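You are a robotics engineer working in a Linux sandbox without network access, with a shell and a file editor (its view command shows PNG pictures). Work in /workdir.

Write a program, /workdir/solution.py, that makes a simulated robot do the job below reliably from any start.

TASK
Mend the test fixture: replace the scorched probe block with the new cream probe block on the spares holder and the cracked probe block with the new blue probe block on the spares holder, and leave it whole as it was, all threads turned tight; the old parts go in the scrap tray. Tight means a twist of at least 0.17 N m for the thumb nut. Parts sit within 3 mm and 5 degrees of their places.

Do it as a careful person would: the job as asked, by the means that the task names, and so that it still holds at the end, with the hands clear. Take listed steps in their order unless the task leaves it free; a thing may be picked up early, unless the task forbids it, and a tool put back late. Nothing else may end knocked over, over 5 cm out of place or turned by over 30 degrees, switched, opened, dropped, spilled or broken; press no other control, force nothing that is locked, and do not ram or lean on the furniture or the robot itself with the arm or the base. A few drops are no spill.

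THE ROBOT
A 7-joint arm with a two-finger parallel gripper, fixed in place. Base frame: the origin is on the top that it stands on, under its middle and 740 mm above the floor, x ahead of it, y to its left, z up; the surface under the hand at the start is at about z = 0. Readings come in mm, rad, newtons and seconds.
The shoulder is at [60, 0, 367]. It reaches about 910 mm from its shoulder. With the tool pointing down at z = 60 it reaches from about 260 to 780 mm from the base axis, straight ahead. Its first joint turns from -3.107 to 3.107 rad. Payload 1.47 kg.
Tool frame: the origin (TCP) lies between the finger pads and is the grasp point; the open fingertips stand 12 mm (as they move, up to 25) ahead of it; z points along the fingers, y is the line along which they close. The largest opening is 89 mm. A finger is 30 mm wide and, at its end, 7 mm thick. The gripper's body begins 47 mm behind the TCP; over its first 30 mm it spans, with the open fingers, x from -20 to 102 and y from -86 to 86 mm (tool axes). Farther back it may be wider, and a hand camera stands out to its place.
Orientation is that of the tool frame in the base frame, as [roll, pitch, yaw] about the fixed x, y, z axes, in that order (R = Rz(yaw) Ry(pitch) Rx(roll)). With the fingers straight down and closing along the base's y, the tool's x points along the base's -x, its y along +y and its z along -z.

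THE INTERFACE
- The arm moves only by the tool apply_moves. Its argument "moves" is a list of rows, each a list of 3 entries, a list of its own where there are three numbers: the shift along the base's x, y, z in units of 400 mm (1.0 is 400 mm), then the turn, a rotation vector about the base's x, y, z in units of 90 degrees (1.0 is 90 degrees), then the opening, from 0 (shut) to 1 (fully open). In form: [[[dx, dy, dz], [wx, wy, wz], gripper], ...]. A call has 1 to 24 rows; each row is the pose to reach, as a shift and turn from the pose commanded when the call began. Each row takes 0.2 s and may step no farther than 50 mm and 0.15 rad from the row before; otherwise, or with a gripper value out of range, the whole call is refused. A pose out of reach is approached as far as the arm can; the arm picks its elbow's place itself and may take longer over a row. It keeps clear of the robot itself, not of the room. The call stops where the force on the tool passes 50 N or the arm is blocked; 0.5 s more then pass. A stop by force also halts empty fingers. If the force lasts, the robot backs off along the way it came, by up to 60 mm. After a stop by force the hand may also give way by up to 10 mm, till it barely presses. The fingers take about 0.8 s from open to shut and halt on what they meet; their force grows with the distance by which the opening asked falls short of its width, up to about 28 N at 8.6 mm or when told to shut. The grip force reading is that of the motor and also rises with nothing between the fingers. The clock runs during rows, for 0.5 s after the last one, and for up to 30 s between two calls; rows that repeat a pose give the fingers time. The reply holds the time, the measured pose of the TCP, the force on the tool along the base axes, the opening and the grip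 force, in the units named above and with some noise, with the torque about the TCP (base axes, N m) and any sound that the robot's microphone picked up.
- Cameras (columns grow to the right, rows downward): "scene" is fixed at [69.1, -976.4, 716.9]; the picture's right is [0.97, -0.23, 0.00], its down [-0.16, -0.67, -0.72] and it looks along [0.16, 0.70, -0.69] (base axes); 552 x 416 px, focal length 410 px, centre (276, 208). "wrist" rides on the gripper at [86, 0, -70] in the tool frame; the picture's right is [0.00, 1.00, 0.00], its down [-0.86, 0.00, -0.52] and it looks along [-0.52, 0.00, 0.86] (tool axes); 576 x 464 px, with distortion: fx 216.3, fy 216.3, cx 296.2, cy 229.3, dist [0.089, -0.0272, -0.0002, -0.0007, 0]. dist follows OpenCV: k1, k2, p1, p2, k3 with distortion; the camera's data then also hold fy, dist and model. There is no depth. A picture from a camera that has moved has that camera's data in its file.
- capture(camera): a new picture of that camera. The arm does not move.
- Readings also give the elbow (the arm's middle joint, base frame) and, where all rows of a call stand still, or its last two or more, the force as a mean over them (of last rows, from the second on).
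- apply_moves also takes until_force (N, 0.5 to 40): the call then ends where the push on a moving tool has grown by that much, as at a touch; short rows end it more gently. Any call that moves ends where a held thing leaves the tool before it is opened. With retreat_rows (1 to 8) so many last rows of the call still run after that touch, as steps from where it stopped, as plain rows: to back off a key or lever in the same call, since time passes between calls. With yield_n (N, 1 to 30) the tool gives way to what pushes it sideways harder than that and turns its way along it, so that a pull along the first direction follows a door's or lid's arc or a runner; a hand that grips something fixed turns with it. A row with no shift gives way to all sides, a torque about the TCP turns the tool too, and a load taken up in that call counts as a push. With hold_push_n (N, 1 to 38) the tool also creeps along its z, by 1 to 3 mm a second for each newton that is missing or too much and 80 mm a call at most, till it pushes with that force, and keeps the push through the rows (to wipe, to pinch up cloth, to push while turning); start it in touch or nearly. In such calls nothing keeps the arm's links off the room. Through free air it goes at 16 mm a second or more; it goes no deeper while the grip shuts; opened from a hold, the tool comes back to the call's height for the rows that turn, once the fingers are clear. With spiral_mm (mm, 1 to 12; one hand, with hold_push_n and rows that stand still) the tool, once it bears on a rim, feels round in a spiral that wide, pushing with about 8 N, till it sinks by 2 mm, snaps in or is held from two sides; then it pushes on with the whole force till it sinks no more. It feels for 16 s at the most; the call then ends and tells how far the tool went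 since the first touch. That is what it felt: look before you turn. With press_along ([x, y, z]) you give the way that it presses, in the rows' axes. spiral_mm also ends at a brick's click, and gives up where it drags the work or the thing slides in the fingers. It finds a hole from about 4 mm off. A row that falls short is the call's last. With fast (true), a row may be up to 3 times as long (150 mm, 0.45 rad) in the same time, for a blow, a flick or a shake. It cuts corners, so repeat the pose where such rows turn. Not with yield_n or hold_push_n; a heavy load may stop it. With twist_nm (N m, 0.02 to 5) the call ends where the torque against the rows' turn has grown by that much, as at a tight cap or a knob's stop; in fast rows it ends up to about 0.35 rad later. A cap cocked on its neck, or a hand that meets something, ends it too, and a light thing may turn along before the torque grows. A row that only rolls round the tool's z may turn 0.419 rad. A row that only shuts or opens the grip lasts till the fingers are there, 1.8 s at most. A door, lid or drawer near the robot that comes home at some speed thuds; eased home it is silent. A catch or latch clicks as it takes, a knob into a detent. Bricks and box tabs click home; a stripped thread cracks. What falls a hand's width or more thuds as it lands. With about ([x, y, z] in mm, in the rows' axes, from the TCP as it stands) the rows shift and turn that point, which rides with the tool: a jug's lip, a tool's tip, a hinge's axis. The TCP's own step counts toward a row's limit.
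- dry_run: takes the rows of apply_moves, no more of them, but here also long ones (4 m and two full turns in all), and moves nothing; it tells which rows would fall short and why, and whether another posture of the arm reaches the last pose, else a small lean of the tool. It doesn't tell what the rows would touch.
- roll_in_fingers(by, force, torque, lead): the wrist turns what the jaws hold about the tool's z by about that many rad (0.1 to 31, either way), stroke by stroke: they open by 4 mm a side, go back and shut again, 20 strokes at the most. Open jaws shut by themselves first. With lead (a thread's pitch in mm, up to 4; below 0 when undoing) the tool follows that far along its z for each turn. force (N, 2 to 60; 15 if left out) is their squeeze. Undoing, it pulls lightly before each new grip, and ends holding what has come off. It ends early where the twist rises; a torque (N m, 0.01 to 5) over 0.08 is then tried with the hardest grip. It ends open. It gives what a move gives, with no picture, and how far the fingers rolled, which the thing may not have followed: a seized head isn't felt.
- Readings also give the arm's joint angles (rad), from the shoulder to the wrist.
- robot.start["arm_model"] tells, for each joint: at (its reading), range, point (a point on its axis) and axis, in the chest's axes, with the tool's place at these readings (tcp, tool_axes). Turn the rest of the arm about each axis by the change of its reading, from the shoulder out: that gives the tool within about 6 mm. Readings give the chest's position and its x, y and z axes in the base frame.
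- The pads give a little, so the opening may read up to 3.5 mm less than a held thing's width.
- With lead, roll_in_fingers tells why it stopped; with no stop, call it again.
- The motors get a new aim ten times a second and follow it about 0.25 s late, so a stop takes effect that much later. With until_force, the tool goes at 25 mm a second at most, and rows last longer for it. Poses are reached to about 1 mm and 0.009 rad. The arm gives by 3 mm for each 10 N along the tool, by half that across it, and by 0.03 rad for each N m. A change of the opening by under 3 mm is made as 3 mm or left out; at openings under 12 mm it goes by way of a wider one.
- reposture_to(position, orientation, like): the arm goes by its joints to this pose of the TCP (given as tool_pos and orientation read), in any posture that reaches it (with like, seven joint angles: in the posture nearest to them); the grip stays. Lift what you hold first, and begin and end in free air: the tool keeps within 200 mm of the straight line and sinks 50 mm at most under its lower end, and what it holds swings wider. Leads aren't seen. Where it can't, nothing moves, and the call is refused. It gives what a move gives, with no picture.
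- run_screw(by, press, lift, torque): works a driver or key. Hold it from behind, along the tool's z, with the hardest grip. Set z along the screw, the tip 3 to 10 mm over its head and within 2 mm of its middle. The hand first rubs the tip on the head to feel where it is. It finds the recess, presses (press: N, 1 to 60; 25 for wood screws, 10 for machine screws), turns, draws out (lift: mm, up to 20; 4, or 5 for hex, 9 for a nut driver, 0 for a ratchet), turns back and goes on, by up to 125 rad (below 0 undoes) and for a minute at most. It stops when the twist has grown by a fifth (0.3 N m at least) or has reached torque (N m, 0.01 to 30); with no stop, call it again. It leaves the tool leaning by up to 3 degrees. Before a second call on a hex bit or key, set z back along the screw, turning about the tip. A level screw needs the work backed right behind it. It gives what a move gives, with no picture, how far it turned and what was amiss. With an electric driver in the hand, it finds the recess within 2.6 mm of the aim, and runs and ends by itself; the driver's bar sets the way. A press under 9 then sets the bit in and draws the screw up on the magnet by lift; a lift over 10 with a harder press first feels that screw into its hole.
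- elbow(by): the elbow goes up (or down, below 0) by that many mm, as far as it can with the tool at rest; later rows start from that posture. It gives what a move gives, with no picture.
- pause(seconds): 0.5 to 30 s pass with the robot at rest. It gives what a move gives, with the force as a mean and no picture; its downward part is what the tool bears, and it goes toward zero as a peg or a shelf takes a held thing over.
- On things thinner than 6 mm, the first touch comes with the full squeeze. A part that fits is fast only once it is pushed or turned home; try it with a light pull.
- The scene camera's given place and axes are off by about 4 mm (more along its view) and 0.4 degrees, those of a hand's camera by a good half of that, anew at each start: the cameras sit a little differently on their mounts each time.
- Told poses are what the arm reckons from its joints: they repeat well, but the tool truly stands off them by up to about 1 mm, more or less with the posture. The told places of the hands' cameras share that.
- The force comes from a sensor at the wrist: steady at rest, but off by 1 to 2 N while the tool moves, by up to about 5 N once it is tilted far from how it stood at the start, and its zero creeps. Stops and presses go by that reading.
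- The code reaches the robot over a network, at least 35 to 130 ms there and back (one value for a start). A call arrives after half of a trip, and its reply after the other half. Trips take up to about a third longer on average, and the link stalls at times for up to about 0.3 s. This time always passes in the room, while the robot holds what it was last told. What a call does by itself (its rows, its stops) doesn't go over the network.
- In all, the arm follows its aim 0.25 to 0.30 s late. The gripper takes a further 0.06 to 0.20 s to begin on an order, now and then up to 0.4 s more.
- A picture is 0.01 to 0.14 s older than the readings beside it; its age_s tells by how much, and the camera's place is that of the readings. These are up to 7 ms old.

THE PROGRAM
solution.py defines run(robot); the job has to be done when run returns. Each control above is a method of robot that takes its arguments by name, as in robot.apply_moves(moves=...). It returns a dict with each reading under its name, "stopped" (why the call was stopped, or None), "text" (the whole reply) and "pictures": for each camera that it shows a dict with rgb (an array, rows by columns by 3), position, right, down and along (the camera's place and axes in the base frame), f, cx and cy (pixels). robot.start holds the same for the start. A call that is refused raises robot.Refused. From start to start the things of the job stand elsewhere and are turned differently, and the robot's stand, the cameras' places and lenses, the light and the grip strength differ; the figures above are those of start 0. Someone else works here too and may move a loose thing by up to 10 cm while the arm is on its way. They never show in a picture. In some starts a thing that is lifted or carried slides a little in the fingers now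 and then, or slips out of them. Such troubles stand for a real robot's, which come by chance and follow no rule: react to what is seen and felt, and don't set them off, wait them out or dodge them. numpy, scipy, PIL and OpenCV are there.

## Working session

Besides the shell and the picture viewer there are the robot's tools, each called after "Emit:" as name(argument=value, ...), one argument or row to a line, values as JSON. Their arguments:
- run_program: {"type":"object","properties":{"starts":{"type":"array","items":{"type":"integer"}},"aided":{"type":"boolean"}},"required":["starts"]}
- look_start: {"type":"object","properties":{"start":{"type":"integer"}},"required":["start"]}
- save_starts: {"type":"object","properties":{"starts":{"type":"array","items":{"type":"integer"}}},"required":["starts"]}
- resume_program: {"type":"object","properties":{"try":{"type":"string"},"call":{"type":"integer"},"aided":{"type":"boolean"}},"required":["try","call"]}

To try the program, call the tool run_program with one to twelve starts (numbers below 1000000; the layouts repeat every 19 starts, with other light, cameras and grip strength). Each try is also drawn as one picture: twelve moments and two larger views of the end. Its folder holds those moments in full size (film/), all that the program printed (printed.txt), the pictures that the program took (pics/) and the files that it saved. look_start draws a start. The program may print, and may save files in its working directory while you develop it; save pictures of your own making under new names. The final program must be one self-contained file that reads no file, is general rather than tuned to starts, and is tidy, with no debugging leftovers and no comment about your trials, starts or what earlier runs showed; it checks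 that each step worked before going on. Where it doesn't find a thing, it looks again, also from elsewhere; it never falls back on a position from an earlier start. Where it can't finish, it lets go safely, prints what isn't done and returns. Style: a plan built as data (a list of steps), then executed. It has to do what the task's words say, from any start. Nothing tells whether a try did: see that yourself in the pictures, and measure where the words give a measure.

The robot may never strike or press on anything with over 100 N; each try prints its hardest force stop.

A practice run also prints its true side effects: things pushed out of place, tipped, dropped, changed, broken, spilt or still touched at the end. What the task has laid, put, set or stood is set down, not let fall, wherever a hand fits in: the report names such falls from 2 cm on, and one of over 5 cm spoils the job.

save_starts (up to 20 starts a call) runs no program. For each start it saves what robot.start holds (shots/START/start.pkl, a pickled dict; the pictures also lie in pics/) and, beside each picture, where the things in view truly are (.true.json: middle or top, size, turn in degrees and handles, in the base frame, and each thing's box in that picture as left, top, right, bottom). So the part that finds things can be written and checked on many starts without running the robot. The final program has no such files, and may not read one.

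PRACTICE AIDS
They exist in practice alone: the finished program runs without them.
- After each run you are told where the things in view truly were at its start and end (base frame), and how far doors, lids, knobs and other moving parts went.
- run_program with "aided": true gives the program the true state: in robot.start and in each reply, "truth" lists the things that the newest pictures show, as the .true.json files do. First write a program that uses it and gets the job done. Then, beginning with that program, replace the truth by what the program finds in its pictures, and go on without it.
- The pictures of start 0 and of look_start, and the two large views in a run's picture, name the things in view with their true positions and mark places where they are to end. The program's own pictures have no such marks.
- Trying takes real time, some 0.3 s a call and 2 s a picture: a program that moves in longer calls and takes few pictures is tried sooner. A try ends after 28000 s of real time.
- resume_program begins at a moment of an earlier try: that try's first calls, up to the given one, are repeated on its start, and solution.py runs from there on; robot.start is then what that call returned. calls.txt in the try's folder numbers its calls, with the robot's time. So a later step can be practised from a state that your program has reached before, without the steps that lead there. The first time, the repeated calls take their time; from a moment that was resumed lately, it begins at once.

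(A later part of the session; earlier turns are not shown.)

```bash
cd /workdir; cat src/d_vision.py src/e_finding.py
```

```text
# -------------------------------------------------------------------- vision

# Ranges of log(red/green), log(blue/green) and log brightness, each less that of the mat.
COLOURS = {"mat": ((-0.2, 0.06), (-0.12, 0.09), (-1.0, 0.6)),
           "cream": ((0.065, 0.3), (-0.4, 0.005), (-1.0, 1.0)),
           "scorched": ((0.065, 0.35), (-0.4, 0.015), (-1.9, 0.5)),
           "blue": ((-2.0, 0.02), (0.2, 2.0), (-2.0, 0.6)),
           "red": ((0.36, 3.0), (-0.08, 0.5), (-2.0, 0.6)),
           "orange": ((0.3, 1.5), (-3.0, -0.13), (-1.5, 0.6)),
           "paper": ((0.06, 0.3), (-0.2, 0.12), (-0.45, 1.0)),
           "pale": ((0.06, 0.25), (-0.02, 0.12), (-0.45, 1.0))}


def told_camera(picture):
    axes = np.array([picture["right"], picture["down"], picture["along"]], float).T
    return pose(picture["position"], Rotation.from_matrix(axes).as_matrix())


class View:
    """One picture and the pose it was taken from; the hand's own image is masked out."""

    def __init__(self, picture, camera, tool=None, opening=0):
        self.rgb = cv2.GaussianBlur(picture["rgb"].astype(np.float32), (0, 0), 0.6)
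        self.camera = camera
        self.focal = np.array([picture["f"], picture.get("fy", picture["f"])])
        self.centre = np.array([picture["cx"], picture["cy"]])
        self.dist = np.array(picture.get("dist", np.zeros(5)), float)
        self.open = np.ones(self.rgb.shape[:2], np.float32)
        if tool is not None:
            for prism in fingers(opening):
                self.mask_out(tool, prism)
            self.open[int(self.project(carry(tool, (30, 0, -49)))[1]):] = 0
        self.open = cv2.erode(self.open, np.ones((5, 5)), borderValue=0)
        logs = np.log(cv2.GaussianBlur(self.rgb, (0, 0), 0.6) + 4)
        tones = np.dstack([logs[..., 0] - logs[..., 1], logs[..., 2] - logs[..., 1], logs.mean(2)])
        red, blue, bright = cv2.split(tones)
        green = (red + blue < -0.12) & (red > -0.35) & (red < -0.03) & (blue > -0.22) & (bright > 4.2)
        green &= self.open > 0
        self.tones = tones - (np.median(tones[green], 0) if green.mean() > 0.02 else (-0.11, -0.07, 5.1))
        self.fields = {}

    def field(self, colour):
        """How much each pixel is of a colour, from 0 to 1."""
        if colour not in self.fields:
            low, high = np.array(COLOURS[colour]).T
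            inside = np.minimum(self.tones - low, high - self.tones) / (0.05, 0.04, 0.2)
            self.fields[colour] = np.clip(0.5 + inside.min(2), 0, 1).astype(np.float32) * self.open
        return self.fields[colour]

    def sample(self, colour, points, unseen=0.4):
        """How much the picture is of a colour at places in the room."""
        pixels = self.project(points)
        return self.read(self.field(colour), pixels) + unseen * (1 - self.read(self.open, pixels))

    def without(self, solids):
        """The same view with the images of some solids masked out."""
        view = copy.copy(self)
        view.open, view.fields = self.open.copy(), {}
        for T, prism in solids:
            view.mask_out(T, prism)
        return view

    def moved(self, by):
        """The same picture with the camera's pose corrected in its own frame."""
        view = copy.copy(self)
        view.camera = self.camera @ by
        return view

    def blobs(self, colour):
        """Middles and areas of the patches of a colour."""
        mask = (self.field(colour) > 0.6).astype(np.uint8)
        mask = cv2.morphologyEx(mask, cv2.MORPH_OPEN, np.ones((3, 3)))
        mask = cv2.morphologyEx(mask, cv2.MORPH_CLOSE, np.ones((3, 3)))
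        _, _, stats, middles = cv2.connectedComponentsWithStats(mask)
        return list(zip(middles[1:], stats[1:, cv2.CC_STAT_AREA]))

    def area_of(self, corners):
        return cv2.contourArea(cv2.convexHull(self.project(corners).astype(np.float32)))

    @property
    def eye(self):
        return self.camera[:3, 3]

    def project(self, points):
        local = carry(inv(self.camera), points)
        xy = local[..., :2] / np.maximum(local[..., 2:], 1e-3)
        x, y = xy[..., 0], xy[..., 1]
        k1, k2, p1, p2, k3 = self.dist
        r = np.minimum(x * x + y * y, 3.0)
        radial = 1 + r * (k1 + r * (k2 + r * k3))
        bent = np.stack([x * radial + 2 * p1 * x * y + p2 * (r + 2 * x * x),
                         y * radial + 2 * p2 * x * y + p1 * (r + 2 * y * y)], -1)
        return np.clip(bent * self.focal + self.centre, -3000, 3000)

    def ray(self, pixel):
        xy = cv2.undistortPoints(((np.array(pixel, float) - self.centre) / self.focal)[None, None],
                                 np.eye(3), self.dist)[0, 0]
        return self.camera[:3, :3] @ unit([*xy, 1])

    def point_at(self, pixel, height):
        ray = self.ray(pixel)
        return self.eye + ray * (height - self.eye[2]) / min(ray[2], -0.05)

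    def mask_out(self, T, prism):
        """Leave out the image of a solid, as far as it lies in front of the camera."""
        points = carry(T, prism.wire)
        local = carry(inv(self.camera), points)
        pixels = self.project(points[local[:, 2] > 0.3 * np.linalg.norm(local, axis=1)])
        if len(pixels):
            cv2.fillConvexPoly(self.open, cv2.convexHull(np.round(pixels * 16).astype(np.int32)), 0, shift=4)

    @staticmethod
    def read(image, pixels):
        """The image at fractional pixels, given as an array of any shape by 2."""
        flat_pixels = np.asarray(pixels, np.float32).reshape(-1, 2)
        grid = np.pad(flat_pixels, ((0, -len(flat_pixels) % 256 or 256), (0, 0))).reshape(-1, 256, 2)
        values = cv2.remap(image, grid, None, cv2.INTER_LINEAR)
        values = values.reshape(-1, *image.shape[2:])[:len(flat_pixels)]
        return values.reshape(np.shape(pixels)[:-1] + image.shape[2:])

    def match(self, shape, T, reach, field=None, hiders=()):
        """Find the shape's edges near where T puts them; with a field, its silhouette in that.

        Gives for each edge point its place, how it moves across the edge (px per mm),
        how far off the picture's edge is (px), and how clear that edge is (0 to 1).
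        """
        eye = carry(inv(T), self.eye)
        facing = np.einsum("nkj,nj->nk", shape.sides, eye - shape.points) > 0
        outline = facing[:, 0] != facing[:, 1]
        keep = outline if field is not None else np.where(shape.rounded, outline, facing.any(1))
        if len(shape.solids) > 1:
            for prism in shape.solids:
                keep = keep & ~prism.hides(shape.points, eye)
        points = carry(T, shape.seen_points(eye, outline))
        for place, prism in hiders:
            back = inv(place)
            keep = keep & ~prism.hides(carry(back, points), carry(back, self.eye), 0.7)
        pixels = self.project(points)
        keep = keep & (self.read(self.open, pixels) > 0.99)
        points, pixels = points[keep], pixels[keep]
        rates = (self.project(points[:, None] + 0.1 * np.eye(3)) - pixels[:, None]) / 0.1
        tangent = np.einsum("nj,njk->nk", shape.directions[keep] @ T[:3, :3].T, rates)
        across = tangent[:, ::-1] * (1, -1) / np.linalg.norm(tangent + 1e-9, axis=1)[:, None]
        slope = np.einsum("njk,nk->nj", rates, across)
        outward = np.where((shape.sides[keep].sum(1) @ T[:3, :3].T * slope).sum(1) < 0, -1, 1)
        across, slope = across * outward[:, None], slope * outward[:, None]

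        steps = np.arange(-reach - 1, reach + 1.01, 0.5)
        line = pixels[:, None] + across[:, None] * steps[:, None]
        if field is None:
            colours = self.read(self.rgb, line)
            strength = (np.linalg.norm(colours[:, 2:] - colours[:, :-2], axis=2)
                        / (4 + 0.06 * colours[:, 1:-1].mean(2)))
        else:
            values = self.read(field, line)
            strength = (values[:, :-2] - values[:, 2:]) / 0.15
        left, middle, right = strength[:, :-2], strength[:, 1:-1], strength[:, 2:]
        peaks = (middle >= left) & (middle > right) & (self.read(self.open, line[:, 2:-2]) > 0)
        merit = np.sqrt(np.maximum(middle, 0)) * peaks * np.exp(-(steps[2:-2] / reach) ** 2)
        rows, best = np.arange(len(points)), merit.argmax(1)
        a, b, c = left[rows, best], middle[rows, best], right[rows, best]
        offset = steps[2:-2][best] + 0.25 * (a - c) / np.minimum(a - 2 * b + c, -1e-6)
        clear = np.clip((b - 0.25) / 0.75, 0, 1) * (merit[rows, best] > 0)
        return points, slope, np.where(clear > 0, offset, 0), clear


FREE = np.array([30, 30, 30, 0.5, 0.5, 0.5])
LYING = np.array([30, 30, 1e-3, 1e-5, 1e-5, 0.5])
ON_STUD = np.array([0.1, 0.1, 10, 1e-3, 1e-3, 1e-3])
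GRIPPED = np.array([0.3, 0.2, 0.3, 0.003, 0.005, 0.003])
SLIDING = np.array([3, 0.3, 3, 0.003, 0.1, 0.003])


def adjust(J, offset, clear, reach, freedom, moved):
    """The robust least-squares step onto the found edges, and the share that then agrees."""
    step = np.zeros(len(freedom))
    for _ in range(3):
        weights = clear / (1 + ((offset - J @ step) / max(0.4, reach / 3)) ** 2) ** 2
        step = np.linalg.solve(J.T * weights @ J + np.diag(freedom ** -2.0),
                               J.T * weights @ offset - moved / freedom ** 2)
    return step, float(np.mean(clear * np.exp(-(offset - J @ step) ** 2 / 1.5)))


def fit(shape, T, views, reaches, freedom=FREE, colour=None, hiders=(), axes=np.eye(3)):
    """Refine a pose by the edges (or the silhouette in a colour) in several views.

    Freedom says how far T may be off along and about the axes.
    Returns the pose and the share of the edges that agree with it.
    """
    moved = np.zeros(6)
    for reach in reaches:
        found = [view.match(shape, T, reach, colour and view.field(colour), hiders) for view in views]
        points, slope, offset, clear = map(np.concatenate, zip(*found))
        if len(points) < 8:
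            return T, 0.0
        J = np.c_[slope @ axes, np.cross(points - T[:3, 3], slope) @ axes]
        step, share = adjust(J, offset, clear, reach, freedom, moved)
        T, moved = shifted(turned(T, axes @ step[3:]), axes @ step[:3]), moved + step
    return T, share


def calibrate(parts, F, views):
    """Fit the fixture's pose and the error of the wrist camera's mount together.

    Parts are (shape, pose in the fixture). Returns both and the share of agreeing edges.
    """
    freedom, mount = np.r_[LYING, 2.5, 2.5, 2.5, 0.006, 0.006, 0.006], np.eye(4)
    for reach in (10, 8, 6, 4, 3, 2, 2, 1.5, 1.5):
        found = []
        for view, (shape, place) in itertools.product([view.moved(mount) for view in views], parts):
            hiders = [solid for other, at in parts if other is not shape for solid in other.at(F @ at)]
            points, slope, offset, clear = view.match(shape, F @ place, reach, hiders=hiders)
            columns = []
            for frame, sign in ((F, 1), (view.camera, -1)):
                local, along = carry(inv(frame), points), sign * slope @ frame[:3, :3]
                columns += [along, np.cross(local, along)]
            found.append((np.hstack(columns), offset, clear))
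        J, offset, clear = map(np.concatenate, zip(*found))
        moved = np.r_[np.zeros(6), mount[:3, 3], turn_between(np.eye(4), mount)]
        step, share = adjust(J, offset, clear, reach, freedom, moved)
        F, mount = F @ pose(step[:3], step[3:6]), mount @ pose(step[6:9], step[9:])
    return F, mount, share


# ------------------------------------------------------------ finding things

def coverage(shape, poses, views, colour):
    """For each pose, how much of the shape would lie on its colour."""
    poses = np.asarray(poses)
    points = shape.probes @ poses[:, :3, :3].transpose(0, 2, 1) + poses[:, None, :3, 3]
    return np.mean([view.sample(colour, points).mean(1) for view in views], 0)


def pose_grid(T, xs, ys, yaws):
    """Copies of T, turned about the vertical and shifted along the table."""
    shifts = np.zeros((len(xs) * len(ys), 4, 4))
    shifts[:, :2, 3] = list(itertools.product(xs, ys))
    return np.concatenate([turned(T, UP * yaw) + shifts for yaw in yaws])


def spots_of(shape, colour, view, height):
    """Places at a height where the view shows a patch of the shape's colour and size."""
    spots = [(view.point_at(pixel, height), area) for pixel, area in view.blobs(colour)]
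    return [spot for spot, area in spots
            if norm(spot[:2]) < 950 and 0.2 < area / view.area_of(shape.corners + spot) < 2.2]


def closed_fixture():
    return ([(DECK, np.eye(4)), (PLATE.shape, flat(0, 0, PLATE.seat))]
            + [(NUT.shape, flat(x, 0, NUT.seat)) for x in STUDS])


def find_fixture(view):
    """The closed fixture's rough pose, either way round: two nuts with the plate between."""
    strip = [(x, y, PLATE_TOP) for x in (-85, -40, 0, 40, 85) for y in (-12, 0, 12)]
    around = [(x, y, 0) for x in (-100, -50, 0, 50, 100) for y in (-130, -90, 90, 130)]
    best, found = 0.5, None
    for a, b in itertools.combinations(spots_of(NUT.shape, "red", view, NUT.seat), 2):
        F = flat(*(a + b)[:2] / 2, 0, np.arctan2(*(b - a)[1::-1]))
        score = np.sqrt(view.sample("paper", carry(F, strip)).mean()
                        * view.sample("mat", carry(F, around)).mean())
        if abs(norm(b - a) - 2 * STUDS[1]) < 14 and score > best:
            best, found = score, F
    return found


def tab_colours(F, views):
    """The colour of the tab in front of each pocket, or "none"."""
    colours = []
    for x in POCKETS:
        tab = carry(F, [(x + dx, TAB_Y, DECK_TOP) for dx in (-5, 0, 5)])
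        shares = {colour: max(view.sample(colour, tab, unseen=0).mean() for view in views) for colour in BLOCKS}
        shares["none"] = 0.6
        colours.append(max(shares, key=shares.get))
    return colours


def find_leaflet(views, F):
    """The pose of the leaflet's front edge on either side of the fixture, or None."""
    poses = np.concatenate([F @ side @ pose_grid(np.eye(4), range(-240, 241, 24), range(70, 340, 16),
                                                 np.arange(-0.56, 0.57, 0.08)) for side in turns(2, 2)])
    scores = coverage(LEAFLET_FACE, poses, views, "paper")
    poses = poses[np.argsort(-scores)[:300]]
    front = np.array([(x, -20, 0) for x in range(-200, 201, 40)])
    scores = np.sort(-scores)[:300] - 0.3 * np.array(
        [np.mean([view.sample("mat", carry(T, front)) for view in views]) for T in poses])
    T, share = max((fit(LEAFLET_FACE, T, views, (16, 10, 6, 4, 4), LYING, "paper")
                    for T in poses[np.argsort(scores)[:20:5]]), key=lambda result: result[1])
    return T if share > 0.2 else None


def refit_tray(T, views):
    return fit(TRAY, T, views, (24, 16, 10, 6, 4, 3), LYING, "orange")


def find_tray(views, spots=()):
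    """The tray's pose, either way round, near an orange patch or one of the spots; or None."""
    spots = spots_of(TRAY, "orange", views[-1], 18) + list(spots)
    if not spots:
        return None
    steps, yaws = range(-48, 49, 8), np.arange(18) * np.pi / 18
    poses = np.concatenate([pose_grid(flat(*spot[:2]), steps, steps, yaws) for spot in spots])
    T = poses[coverage(TRAY, poses, views, "orange").argmax()]
    T, share = max((refit_tray(T @ turn, views) for turn in turns(2, 8)[:4]), key=lambda result: result[1])
    return T if share > 0.3 else None


def refit_held(shape, T, tool, view):
    """The pose of a held part: near T, unless a slide or turn in the fingers fits far better."""
    axes = tool[:3, :3]
    kept = fit(shape, T, [view], (3, 2, 1.5), GRIPPED, axes=axes)
    if kept[1] > 0.8:
        return kept
    seeds = [shifted(turned(T, turn * axes[:, 1]), axes @ (x, 0, z))
             for x, z, turn in itertools.product((0, -5, 5), (0, 4, 8), (0, -0.2, 0.2))]
    slid = max((fit(shape, seed, [view], (5, 4, 3, 2, 1.5), SLIDING, axes=axes) for seed in seeds),
               key=lambda result: result[1])
    return slid if slid[1] > kept[1] + 0.15 else kept


def red_marks(T, views):
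    """How much of a block's top is marked red, in square mm."""
    top = carry(T, list(itertools.product(range(-10, 11), range(-21, 22), [11])))
    return max(view.sample("red", top, unseen=0).sum() for view in views)


def pin_evidence(kind, T, views, hiders):
    """Above zero where the picture is busy at the pins' places, below where it is plain."""
    pins, evidence = carry(T, kind.pins), []
    for view in views:
        seen = view.read(view.open, view.project(pins)) > 0.99
        for place, prism in kind.shape.at(T) + list(hiders):
            seen &= ~prism.hides(carry(inv(place), pins), carry(inv(place), view.eye))
        patch = view.read(view.rgb, view.project(pins)[:, None] + circle(1.8, sides=8))
        evidence += list(seen * (np.minimum(np.linalg.norm(patch.std(1), axis=1) / 14, 1) - 0.5))
    return np.mean(evidence) if evidence else 0.0


class Search:
    """Looks for the pose of a part that may lie in any way, in a few views of it."""

    def __init__(self, kind, colour, views, look_alikes, things, chance):
        self.kind, self.colour, self.views, self.things, self.chance = kind, colour, views, things, chance
        self.masked = [view.without(look_alikes) for view in views]

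    def best_covering(self, poses, count):
        return poses[np.argsort(-coverage(self.kind.shape, poses, self.masked, self.colour))[:count]]

    def lying_at(self, spot, ground):
        """For each way of lying on the ground, the likeliest pose near a spot."""
        steps, yaws = np.linspace(-0.5, 0.5, 9) * self.kind.size, np.arange(24) * np.pi / 12
        return [self.best_covering(pose_grid(self.kind.resting(lie, *spot[:2], ground), steps, steps, yaws), 1)[0]
                for lie in self.kind.lies]

    def sunk(self, T, points):
        """A penalty for points of the part that would be deep in other things."""
        return max(0, -3 - clearance(carry(T, points), self.things + [TABLE])) / 20

    def refined(self, seed, freedom=FREE / 3):
        """(score, share of agreeing edges, pose) for the best fit near a seed."""
        shape = self.kind.shape
        T = fit(shape, seed, self.masked, (10, 7, 5, 3), freedom, self.colour, self.things)[0]
        T, share = fit(shape, T, self.views, (4, 3, 2, 2), freedom, hiders=self.things)
        return share + 0.5 * coverage(shape, [T], self.masked, self.colour)[0] - self.sunk(T, shape.skin), share, T

    def outline(self, seeds):
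        """The best fit from the seeds; while it is poor, the better ones are jostled and fitted again."""
        results = [self.refined(seed, freedom) for seed in seeds for freedom in (LYING, FREE / 3)]
        results.sort(key=lambda result: -result[0])
        spread = np.repeat((6, 12 / self.kind.size), 3)
        for _ in range(4):
            if results[0][1] > 0.8:
                break
            for _, _, T in results[:4]:
                jostled = np.array([shifted(turned(T, step[3:]), step[:3])
                                    for step in spread * self.chance.normal(size=(150, 6))])
                results += map(self.refined, self.best_covering(jostled, 5))
            results.sort(key=lambda result: -result[0])
        return results[0][2]

    def settled(self, T):
        """The pose laid flat on the mat if it nearly is so."""
        axis = T[:3, np.abs(T[2, :3]).argmax()]
        level = self.kind.resting(turned(T, swing(axis * np.sign(axis[2]), UP)), 0, 0)
        if np.abs(carry(level, self.kind.shape.corners) - carry(T, self.kind.shape.corners)).max() > 2.5:
            return T
        return fit(self.kind.shape, level, self.views, (3, 2, 1.5), LYING, hiders=self.things)[0]

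    def result(self, seeds):
        """The pose, the share of edges that agree, and its lead over poses that look alike."""
        kind, T, rated = self.kind, self.outline(seeds), []
        for twin in kind.twins:
            other, share = fit(kind.shape, T @ twin, self.views, (3, 2, 1.5, 1.5), FREE / 6, hiders=self.things)
            pins = pin_evidence(kind, other, self.views, self.things)
            rated.append((share + 0.3 * pins - self.sunk(other, kind.skin), share, other))
        rated.sort(key=lambda result: -result[0])
        score, share, T = rated[0]
        keyed = tilt_of(T) < 0.8 and len(kind.pins)
        rivals = [rival for rival, _, other in rated[1:] if keyed or other[:3, 2] @ T[:3, 2] < 0.7]
        return self.settled(T), share, score - max(rivals, default=0)
```

```bash
cd /workdir; cat src/f_bench.py src/g_handling.py
```

```text
# ----------------------------------------------------------------- the bench

CLUTTER_TOP = 50
CELL = 5
CELLS = np.stack(np.meshgrid(*[np.arange(-900, 901, CELL)] * 2, [0], indexing="ij"), -1)[:, :, 0]


def backed(tool, distance):
    return tool @ pose((0, 0, -distance))


class Part:
    """A movable part: where it was last seen, and where it belongs in the fixture."""

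    def __init__(self, kind, colour, home=None):
        self.kind, self.colour = kind, colour
        self.pose = self.home = home
        self.lost = home is None
        self.damaged = False

    def solids(self):
        return [] if self.lost else [(self.pose, prism) for prism in self.kind.solids]


class Bench:
    """What is known of the bench, and safe ways to move and look over it."""

    def __init__(self, robot):
        self.robot, self.arm = robot, Arm(robot)
        pictures = robot.start["pictures"]
        self.scene_camera = told_camera(pictures["scene"])
        self.mount = inv(self.arm.tool) @ told_camera(pictures["wrist"])
        self.fixture = self.leaflet = self.tray = None
        self.parts = {}
        self.held = self.in_hand = None
        self.bare = np.zeros(CELLS.shape[:2], bool)
        self.room = np.zeros(CELLS.shape[:2], np.float32)
        self.chance = np.random.default_rng(0)
        self.variety = 0.0

    def look(self, camera="wrist"):
        picture = self.robot.capture(camera=camera)["pictures"][camera]
        if camera == "scene":
            return View(picture, self.scene_camera)
        return View(picture, self.arm.tool @ self.mount, self.arm.tool, self.arm.width)

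    def varied(self, costs):
        """The costs' order; after a trouble it is stirred, so that another way is tried."""
        return np.argsort(np.asarray(costs) + self.variety * self.chance.random(len(costs)))

    def enough(self, share, wanted):
        """Whether a fit is good enough; after many troubles somewhat less will do."""
        return share > wanted * (1 - 0.06 * self.variety)

    def other_parts(self, without):
        return [solid for part in self.parts.values() if part not in (without, self.held)
                for solid in part.solids()]

    def things(self, without=None):
        """Everything known to stand on the bench, as (pose, prism)."""
        things = STAND + self.other_parts(without)
        for T, prisms in ((self.fixture, FIXTURE), (self.leaflet, [LEAFLET]), (self.tray, TRAY_WALLS)):
            things += [] if T is None else [(T, prism) for prism in prisms]
        return things

    def obstacles(self, without=None):
        """The things, the table, and all that lies behind the leaflet."""
        if self.leaflet is None:
            return self.things(without) + [TABLE]
        far = max(carry(inv(self.fixture) @ self.leaflet, LEAFLET.corners)[:, 1], key=abs)
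        wall = (self.fixture, box(-2000, 2000, far, 9 * far, 0, 2000))
        return self.things(without) + [TABLE, wall]

    def over_fixture(self, point):
        return bool(np.all(np.abs(carry(inv(self.fixture), point)[:2]) < (136, 56)))

    def map_room(self):
        """Look with both cameras where the mat is bare; what they cannot see stays as last seen."""
        views = [self.look("scene"), self.look()]
        for view in (views[0].without(self.things() + self.arm.links()), views[1].without(self.things())):
            self.bare &= view.read(view.open, view.project(CELLS)) < 0.9
        for view in views:
            self.bare |= view.sample("mat", CELLS, unseen=0) > 0.4
        taken = cv2.morphologyEx((~self.bare).astype(np.uint8), cv2.MORPH_OPEN, np.ones((3, 3)))
        for T, prism in self.things():
            cells = (carry(T, prism.corners)[:, 1::-1] - CELLS[0, 0, 0]) / CELL
            cv2.fillConvexPoly(taken, cv2.convexHull(np.round(cells).astype(np.int32)), 1)
        self.room = CELL * cv2.distanceTransform(1 - taken, cv2.DIST_L2, 5)
        return views

    def room_at(self, points):
        return View.read(self.room, (np.asarray(points)[..., 1::-1] - CELLS[0, 0, 0]) / CELL)

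    def moving_skin(self):
        """The hand and what it holds, in the tool's frame."""
        points = hand_skin(max(self.arm.opening, self.arm.width))
        return np.r_[points, carry(self.in_hand, self.held.kind.skin)] if self.held else points

    def path_to(self, goal):
        """The legs of a clear path: up, over and down, no higher than is needed."""
        points, obstacles = self.moving_skin(), self.obstacles()

        def clear(poses):
            return clearance(np.concatenate([carry(T, points) for T in poses]), obstacles)

        def lowest(T):
            return carry(T, points)[:, 2].min()

        def raised(T, height, way):
            toward_shoulder = unit([*(SHOULDER - T[:2, 3]), 0])
            ways = UP, T[:3, 2] / T[2, 2], UP + 0.5 * toward_shoulder
            return shifted(T, ways[way] * max(0, height - lowest(T)))

        start = self.arm.aim
        ends = min(clear([start]), clear([goal])) - 1
        for need, way, height, inward in itertools.product(
                (10, 3), range(3), (55, 92, 130, 200, 300), (0, 100, 220)):
            legs = self.arm.legs_through([(raised(start, height, way), 0),
                                          (raised(goal, height, way), inward), (goal, 0)])
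            if (legs and min(map(lowest, legs[1])) > CLUTTER_TOP and clear(legs[1]) > need
                    and clear(legs[0] + legs[2]) > min(need, ends)):
                return legs
        return None

    def take_path(self, legs):
        self.arm.go(legs[0] + legs[0][-1:] + legs[1])
        self.straighten_arm()
        self.arm.go(legs[2])

    def straighten_arm(self):
        """Untwist the upper arm where there is room for that; else only raise the elbow."""
        arm, here = self.arm, self.arm.aim
        for rise in (30, 90, 150) if abs(arm.joints[2]) > 0.5 else ():
            goal = shifted(here, rise * UP)
            joints = arm.joints_for(goal)
            if joints is None or abs(joints[6]) > 2.95:
                break
            swept = np.concatenate([carry(arm.chain(q)[0], self.moving_skin())
                                    for q in np.linspace(arm.joints, joints, 16)[1:]])
            if swept[:, 2].min() > CLUTTER_TOP and clearance(swept, self.obstacles()) > 20:
                try:
                    arm.call("reposture_to", position=goal[:3, 3].tolist(), like=joints.tolist(),
                             orientation=Rotation.from_matrix(goal[:3, :3]).as_euler("xyz").tolist())
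                except self.robot.Refused:
                    break
                return arm.move(here)
        arm.raise_elbow()

    def travel(self, goal):
        legs = self.path_to(goal)
        if legs is None:
            raise Trouble("there is no clear way")
        self.take_path(legs)

    def go_to_first(self, poses, costs):
        """Go to the cheapest of the poses that the hand can get to with room to spare."""
        points, obstacles = self.moving_skin(), self.obstacles()
        for k in self.varied(costs):
            body = carry(poses[k], points)
            if body[:, 2].min() > CLUTTER_TOP and clearance(body, obstacles) > 11 and self.arm.reaches(poses[k]):
                legs = self.path_to(poses[k])
                if legs:
                    return self.take_path(legs)
        raise Trouble("there is no place to look from")

    def look_at(self, spot, distance, unlike=(), part=None, heading=None, aside=35):
        """A wrist picture of a spot about so far ahead of the TCP, from a new direction."""
        if not self.held:
            self.arm.opening = FULL_OPENING
        bearing, now = bearing_of(spot), split_hand_pose(self.arm.aim)[0]
        inward = np.array([-np.sin(bearing), np.cos(bearing), 0])
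        poses, costs = [], []
        for turn, lean, shift, farther in itertools.product(
                np.arange(12) * np.pi / 6, (0, 0.3, -0.3, 0.55, -0.55), (0, -25, 35), (0, 25, 60, 130)):
            wanted = now if heading is None else heading
            T = hand_pose((0, 0, 0), wanted + turn, lean * inward)
            poses.append(shifted(T, spot - carry(T, (aside + shift, 0, distance + farther))))
            roll = abs(wrap(bearing - wanted - turn - np.pi))
            costs.append(abs(wrap(turn)) * (0.15 if heading is None else 1.5) + 0.4 * max(roll - 2, 0)
                         + 1.5 * abs(lean) + abs(shift) / 150 + farther / 70)
        eyes = np.array([carry(T, WRIST_CAMERA) for T in poses])
        costs = np.array(costs) + np.maximum(300 - np.linalg.norm(np.array(poses)[:, :2, 3], axis=1), 0) / 100
        for view in unlike:
            cosines = (eyes - spot) @ unit(view.eye - spot) / np.linalg.norm(eyes - spot, axis=1)
            costs += 5 * np.maximum(0.6 - np.arccos(np.clip(cosines, -1, 1)), 0)
        for T, prism in self.things(part):
            for point in spot + np.c_[circle(14, sides=4), np.zeros(4)]:
                costs += 0.5 * prism.hides(carry(inv(T), eyes), carry(inv(T), point))
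        self.go_to_first(poses, costs)
        return self.look()

    def look_alikes(self, part):
        """The known solids that a picture might take for the part."""
        tabs = [(self.fixture, marking(x, TAB_Y, 13, 7, DECK_TOP)) for x in POCKETS]
        others = [solid for other in self.parts.values() if other is not part and other.kind is part.kind
                  for solid in other.solids()]
        return tabs + others + [(self.leaflet, LEAFLET)]

    def sightings(self, part, view):
        """(spot, height of what it would lie on) for the patches that could be the part."""
        view, middle = view.without(self.look_alikes(part)), -part.kind.lowest(np.eye(4))
        return [(spot, ground) for ground in (0, 12, DECK_TOP, 48, PLATE_TOP)
                for spot in spots_of(part.kind.shape, part.colour, view, ground + middle)
                if self.over_fixture(spot) == (ground >= DECK_TOP)
                and clearance(spot[None], STAND + [(self.leaflet, LEAFLET)]) > 5
                and norm(spot - self.fixture[:3, 3]) < 600]

    def inspect(self, part, spot):
        """Look at a spot from several sides till the part's pose there is beyond doubt."""
        views, guesses, misses = [], [], 0
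        for _ in range(7):
            view = self.look_at(spot, 35 + 0.8 * part.kind.size, views[-3:], part)
            seen = sorted(self.sightings(part, view), key=lambda sight: norm(sight[0] - spot))
            if not seen or norm(seen[0][0] - spot) > 150:
                misses += 1
                if misses == 2:
                    return False
            elif norm(seen[0][0] - spot) > 30 + part.kind.size / 2:
                spot, views, guesses = seen[0][0], [], []
                continue
            elif views:
                search = Search(part.kind, part.colour, views[-3:] + [view], self.look_alikes(part),
                                self.things(part), self.chance)
                T, share, lead = search.result(guesses + [seed for sight in seen if norm(sight[0] - seen[0][0]) < 45
                                                          for seed in search.lying_at(*sight)])
                if self.enough(share, 0.6) and (lead > 0.06 or part.damaged):
                    last = T if part.pose is None else part.pose
                    part.pose, part.lost = nearest(T, part.kind.spins, last), False
                    return True
                spot, guesses = seen[0][0], guesses + [T]
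            views.append(view)
        return False

    def find(self, part):
        """Find a part: where it was last, else wherever a wider look shows its like."""
        part.lost = True
        near = self.fixture[:3, 3] if part.pose is None else part.pose[:3, 3]
        if part.pose is not None and self.inspect(part, near):
            return
        tried = []
        for x, y in ((None, None), (-200, -120), (-150, 100), (150, -120), (150, 100)):
            self.look_at(near * (1, 1, 0) if x is None else carry(self.fixture, (x, y, 0)), 280)
            seen = [sight for view in self.map_room() for sight in self.sightings(part, view)]
            for spot, ground in sorted(seen, key=lambda sight: norm(sight[0] - near) + 5 * sight[1]):
                if all(norm(spot - old) > 45 for old in tried):
                    tried.append(spot)
                    if self.inspect(part, spot):
                        return
        raise Trouble("the part is nowhere to be seen")

    def stays(self, part, view, freedom=LYING):
        """Whether a view shows a resting part where it is thought to be; that pose is then refined."""
        T, share = fit(part.kind.shape, part.pose, [view], (5, 4, 3, 2, 1.5), freedom,
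                       hiders=self.things(part))
        if not self.enough(share, 0.45) or gap(T, part.pose) > 4:
            return False
        part.pose = T
        return True

    def confirm(self, part, view, freedom=LYING):
        if not self.stays(part, view, freedom):
            part.lost = True
            raise Trouble("the part is not where it was expected")


# ------------------------------------------------------------ handling parts

PLAY = 10
APPROACH = 35


@functools.cache
def grasps_of(kind):
    """(tool pose in the part's frame, width, cost) for every way to grip a kind of part."""
    return [(turn @ pose(turn=(0, np.pi + pitch, 0)) @ pose((offset, 0, depth - tip_depth(width))),
             width, cost + 0.3 * rank + 1.5 * abs(offset) / max(kind.offsets))
            for turn, width, cost in kind.grips for rank, depth in enumerate(kind.depths)
            for offset in kind.offsets for pitch in np.arange(24) * np.pi / 12]


def awkwardness(tools):
    """A cost for leaning the tool and for rolling the wrist; infinite if it leans too far."""
    lean = np.arccos(np.clip(-tools[:, 2, 2], -1, 1))
    roll = np.abs(wrap(bearing_of(tools[:, :3, 3].T) - np.arctan2(tools[:, 1, 0], tools[:, 0, 0])))
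    return np.where(lean < 1.1, 1.5 * lean + 0.1 * roll + 0.5 * np.maximum(roll - 2.3, 0), np.inf)


class Planner:
    """Chooses how to grip a part so that it can be both taken up and set down."""

    def __init__(self, bench, part):
        self.bench, self.part = bench, part
        self.obstacles = bench.obstacles(part)
        self.grasps = grasps_of(part.kind)
        self.margin = -1 if bench.held is part else 1
        self.verdicts = {}

    def fits(self, tool, width):
        """Whether the hand can work at this pose, and come to it and leave it."""
        key = (*np.round(tool[:3] * (30, 30, 30, 2)).ravel(), width)
        if key not in self.verdicts:
            points = np.r_[hand_skin(width + PLAY), skin(fingers(width), 8)]
            body, arm = carry(tool, HAND_BODY_SKIN), self.bench.arm
            away = [shifted(tool, APPROACH * UP), backed(tool, APPROACH)]
            self.verdicts[key] = (
                body[:, 2].min() > 6 and clearance(carry(tool, points), self.obstacles) > self.margin
                and clearance(body, self.obstacles) > 6
                and np.all((body[:, 2] > CLUTTER_TOP) | (self.bench.room_at(body) > 0))
                and all(clearance(carry(T, points), self.obstacles) > 4 for T in away)
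                and all(arm.reaches(T) for T in away + [tool]))
        return self.verdicts[key]

    def pairs(self, start, grasps, targets, square=False):
        """(grasp, target) that suit each other and the start (None if held), the best first."""
        tools = np.array([grasp[0] for grasp in grasps])
        costs = np.array([grasp[2] for grasp in grasps]) + (0 if start is None else awkwardness(start @ tools))
        if square:
            costs = np.where(tools[:, 2, 2] < -0.997, costs, np.inf)
        costs = np.array([costs + extra + 1.5 * awkwardness(T @ tools) for T, extra in targets]).ravel()
        for k in self.bench.varied(costs)[:np.isfinite(costs).sum()]:
            grasp, target = grasps[k % len(grasps)], targets[k // len(grasps)][0]
            if all(T is None or self.fits(T @ grasp[0], grasp[1]) for T in (start, target)):
                yield grasp, target

    def route(self, start, grasps, targets, square, stages, stops):
        """The first grasp and target of a way to a target with so many stops on the mat."""
        if stops == 0:
            return next(self.pairs(start, grasps, targets, square), None)
        tried = set()
        for grasp, stage in self.pairs(start, grasps, stages):
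            if id(stage) not in tried and self.route(stage, self.grasps, targets, square, stages, stops - 1):
                return grasp, stage
            tried.add(id(stage))
            if len(tried) == 8:
                break
        return None


class Handler(Bench):
    """Takes parts up and sets them down."""

    def free_places(self, kind, turn, near, margin, inner=330):
        """The best few poses for a part on bare mat within easy reach, with their costs."""
        cells = CELLS[::3, ::3].reshape(-1, 3)
        radius = np.linalg.norm(cells, axis=1)
        cells = cells[(radius > inner) & (radius < 640)]
        room = self.room_at(cells[:, None] + carry(turn, kind.shape.probes)).min(1)
        costs = np.linalg.norm(cells - near, axis=1) / 200 + (np.maximum(margin - room, 0) / 40) ** 2
        places = []
        for k in self.varied(costs):
            if room[k] > 25 and all(norm(cells[k, :2] - T[:2, 3]) > 0.7 * margin for T, _ in places):
                places.append((kind.resting(turn, *cells[k, :2]), costs[k]))
                if len(places) == 4:
                    break
        return places

    def stages(self, part):
        """For a few roomy pieces of mat, the poses in which a part can wait there for a better grip.

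        The hand can lean far only at some distance from the shoulder.
        """
        self.map_room()
        near, square = 500 * unit(part.pose[:3, 3] * (1, 1, 0)), flat(0, 0, 0, yaw_of(self.fixture))
        return [[(part.kind.resting(square @ spin @ rest, *T[:2, 3]), 2 * tilt_of(rest))
                 for rest in part.kind.rests for spin in turns(2, 8)]
                for T, _ in self.free_places(part.kind, square, near, 120, inner=450)]

    def bring(self, part, targets, square=False):
        """Get the part into the fingers so that it can go to one of the targets; returns which."""
        stages = []
        for _ in range(10):
            if part.lost:
                self.find(part)
            planner = Planner(self, part)
            start, grasps = part.pose, planner.grasps
            if self.held:
                start, grasps = None, [(inv(self.in_hand), self.arm.opening + PLAY, 0)]
            route = planner.route(start, grasps, targets, square, [], 0)
            if route and self.held:
                return route[1]
            if not route:
                stages = stages or self.stages(part)
                route = next(filter(None, (planner.route(start, grasps, targets, square, stage, stops)
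                                           for stops in (1, 2, 3) for stage in stages)), None)
            if not route:
                raise Trouble("no grip suits the part")
            if self.held:
                self.set_down(route[1], 20)
            else:
                self.pick(part, route[0])
        raise Trouble("the part could not be turned the right way")

    def reach_round(self, part, grasp):
        """Look once more at the part, then put the open fingers round it."""
        tool, width, _ = grasp
        self.arm.opening = width + PLAY
        self.travel(backed(part.pose @ tool, APPROACH))
        self.confirm(part, self.look())
        goal = part.pose @ tool
        self.arm.move(backed(goal, APPROACH - 10))
        if not self.arm.feel(goal, 4, 3):
            part.lost = True
            raise Trouble("the fingers met something on the way to the part")

    def pick(self, part, grasp):
        self.reach_round(part, grasp)
        self.arm.set_opening(grasp[1] - PLAY)
        if abs(self.arm.width - grasp[1] + 1) > 3.5:
            part.lost = True
            self.arm.set_opening(grasp[1] + PLAY)
            raise Trouble("the fingers did not close on the part")
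        self.lift(part)

    def lift(self, part):
        """Draw the gripped part straight up, and see how it sits in the fingers."""
        self.held, self.in_hand = part, inv(self.arm.tool) @ part.pose
        self.in_hand[1, 3] = 0
        if not self.arm.feel(shifted(self.arm.aim, 26 * UP), 12, 3, step=4):
            self.release(None)
            raise Trouble("the part caught on something")
        self.check_grip()

    def note_slip(self):
        """Whether the held part has slipped out; it then counts as lost below the hand."""
        part, arm = self.held, self.arm
        if not part or arm.width > arm.opening + 4:
            return False
        part.pose, part.lost, self.held = arm.tool @ self.in_hand, True, None
        part.pose[2, 3] = 50 if self.over_fixture(part.pose[:3, 3]) else 10
        return True

    def check_grip(self):
        """Measure the held part's place in the fingers; returns the view."""
        if self.note_slip():
            raise Trouble("the part slipped out")
        part, tool, view = self.held, self.arm.tool, self.look()
        T, share = refit_held(part.kind.shape, tool @ self.in_hand, tool, view)
        if share < 0.35 and not part.damaged:
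            self.put_away()
            raise Trouble("the part cannot be made out in the fingers")
        part.pose, self.in_hand = T, inv(tool) @ T
        return view

    def hover(self, target, height):
        """Bring the held part over its target, allowing for any slide in the fingers."""
        self.travel(shifted(target, height * UP) @ inv(self.in_hand))
        view = self.check_grip()
        tool = target @ inv(self.in_hand)
        if not Planner(self, self.held).fits(tool, self.arm.opening + PLAY):
            raise Trouble("the part has slid too far in the fingers")
        self.arm.move(shifted(tool, height * UP), step=8)
        return view

    def lower(self, target, height, force, slack):
        """Lower the held part to a height over its target; False if it stops more than slack above."""
        arrived = self.arm.feel(shifted(target, height * UP) @ inv(self.in_hand), force, slack, step=2)
        self.held.pose = self.arm.tool @ self.in_hand
        return arrived

    def release(self, target):
        """Open the fingers, draw them back, and see that the part stays at its target, if any."""
        part, self.held = self.held, None
        part.pose, part.lost = self.arm.tool @ self.in_hand, True
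        self.arm.set_opening(self.arm.width + PLAY)
        self.arm.move(backed(self.arm.aim, APPROACH), step=8)
        if target is not None:
            part.pose, part.lost = target, False
            self.confirm(part, self.look())

    def set_down(self, target, height):
        self.hover(target, height)
        if not self.lower(target, -4, 4, 7) and self.held.pose[2, 3] > target[2, 3] + 13:
            raise Trouble("the part met something before it was down")
        self.release(target)

    def put_away(self):
        """Set the held part on a roomy piece of mat as it hangs, by touch alone."""
        stages = self.stages(self.held)
        if not stages:
            raise Trouble("there is no free place on the mat")
        spot = stages[0][0][0][:3, 3] * (1, 1, 0)
        turn = bearing_of(spot) - bearing_of(self.arm.aim[:3, 3])
        tool = hand_pose(spot + UP * (tip_depth(self.arm.width) + 1), split_hand_pose(self.arm.aim)[0] + turn)
        self.travel(shifted(tool, (20 + self.held.kind.size) * UP))
        self.arm.feel(tool, 4, 0, step=2)
        self.release(None)
```

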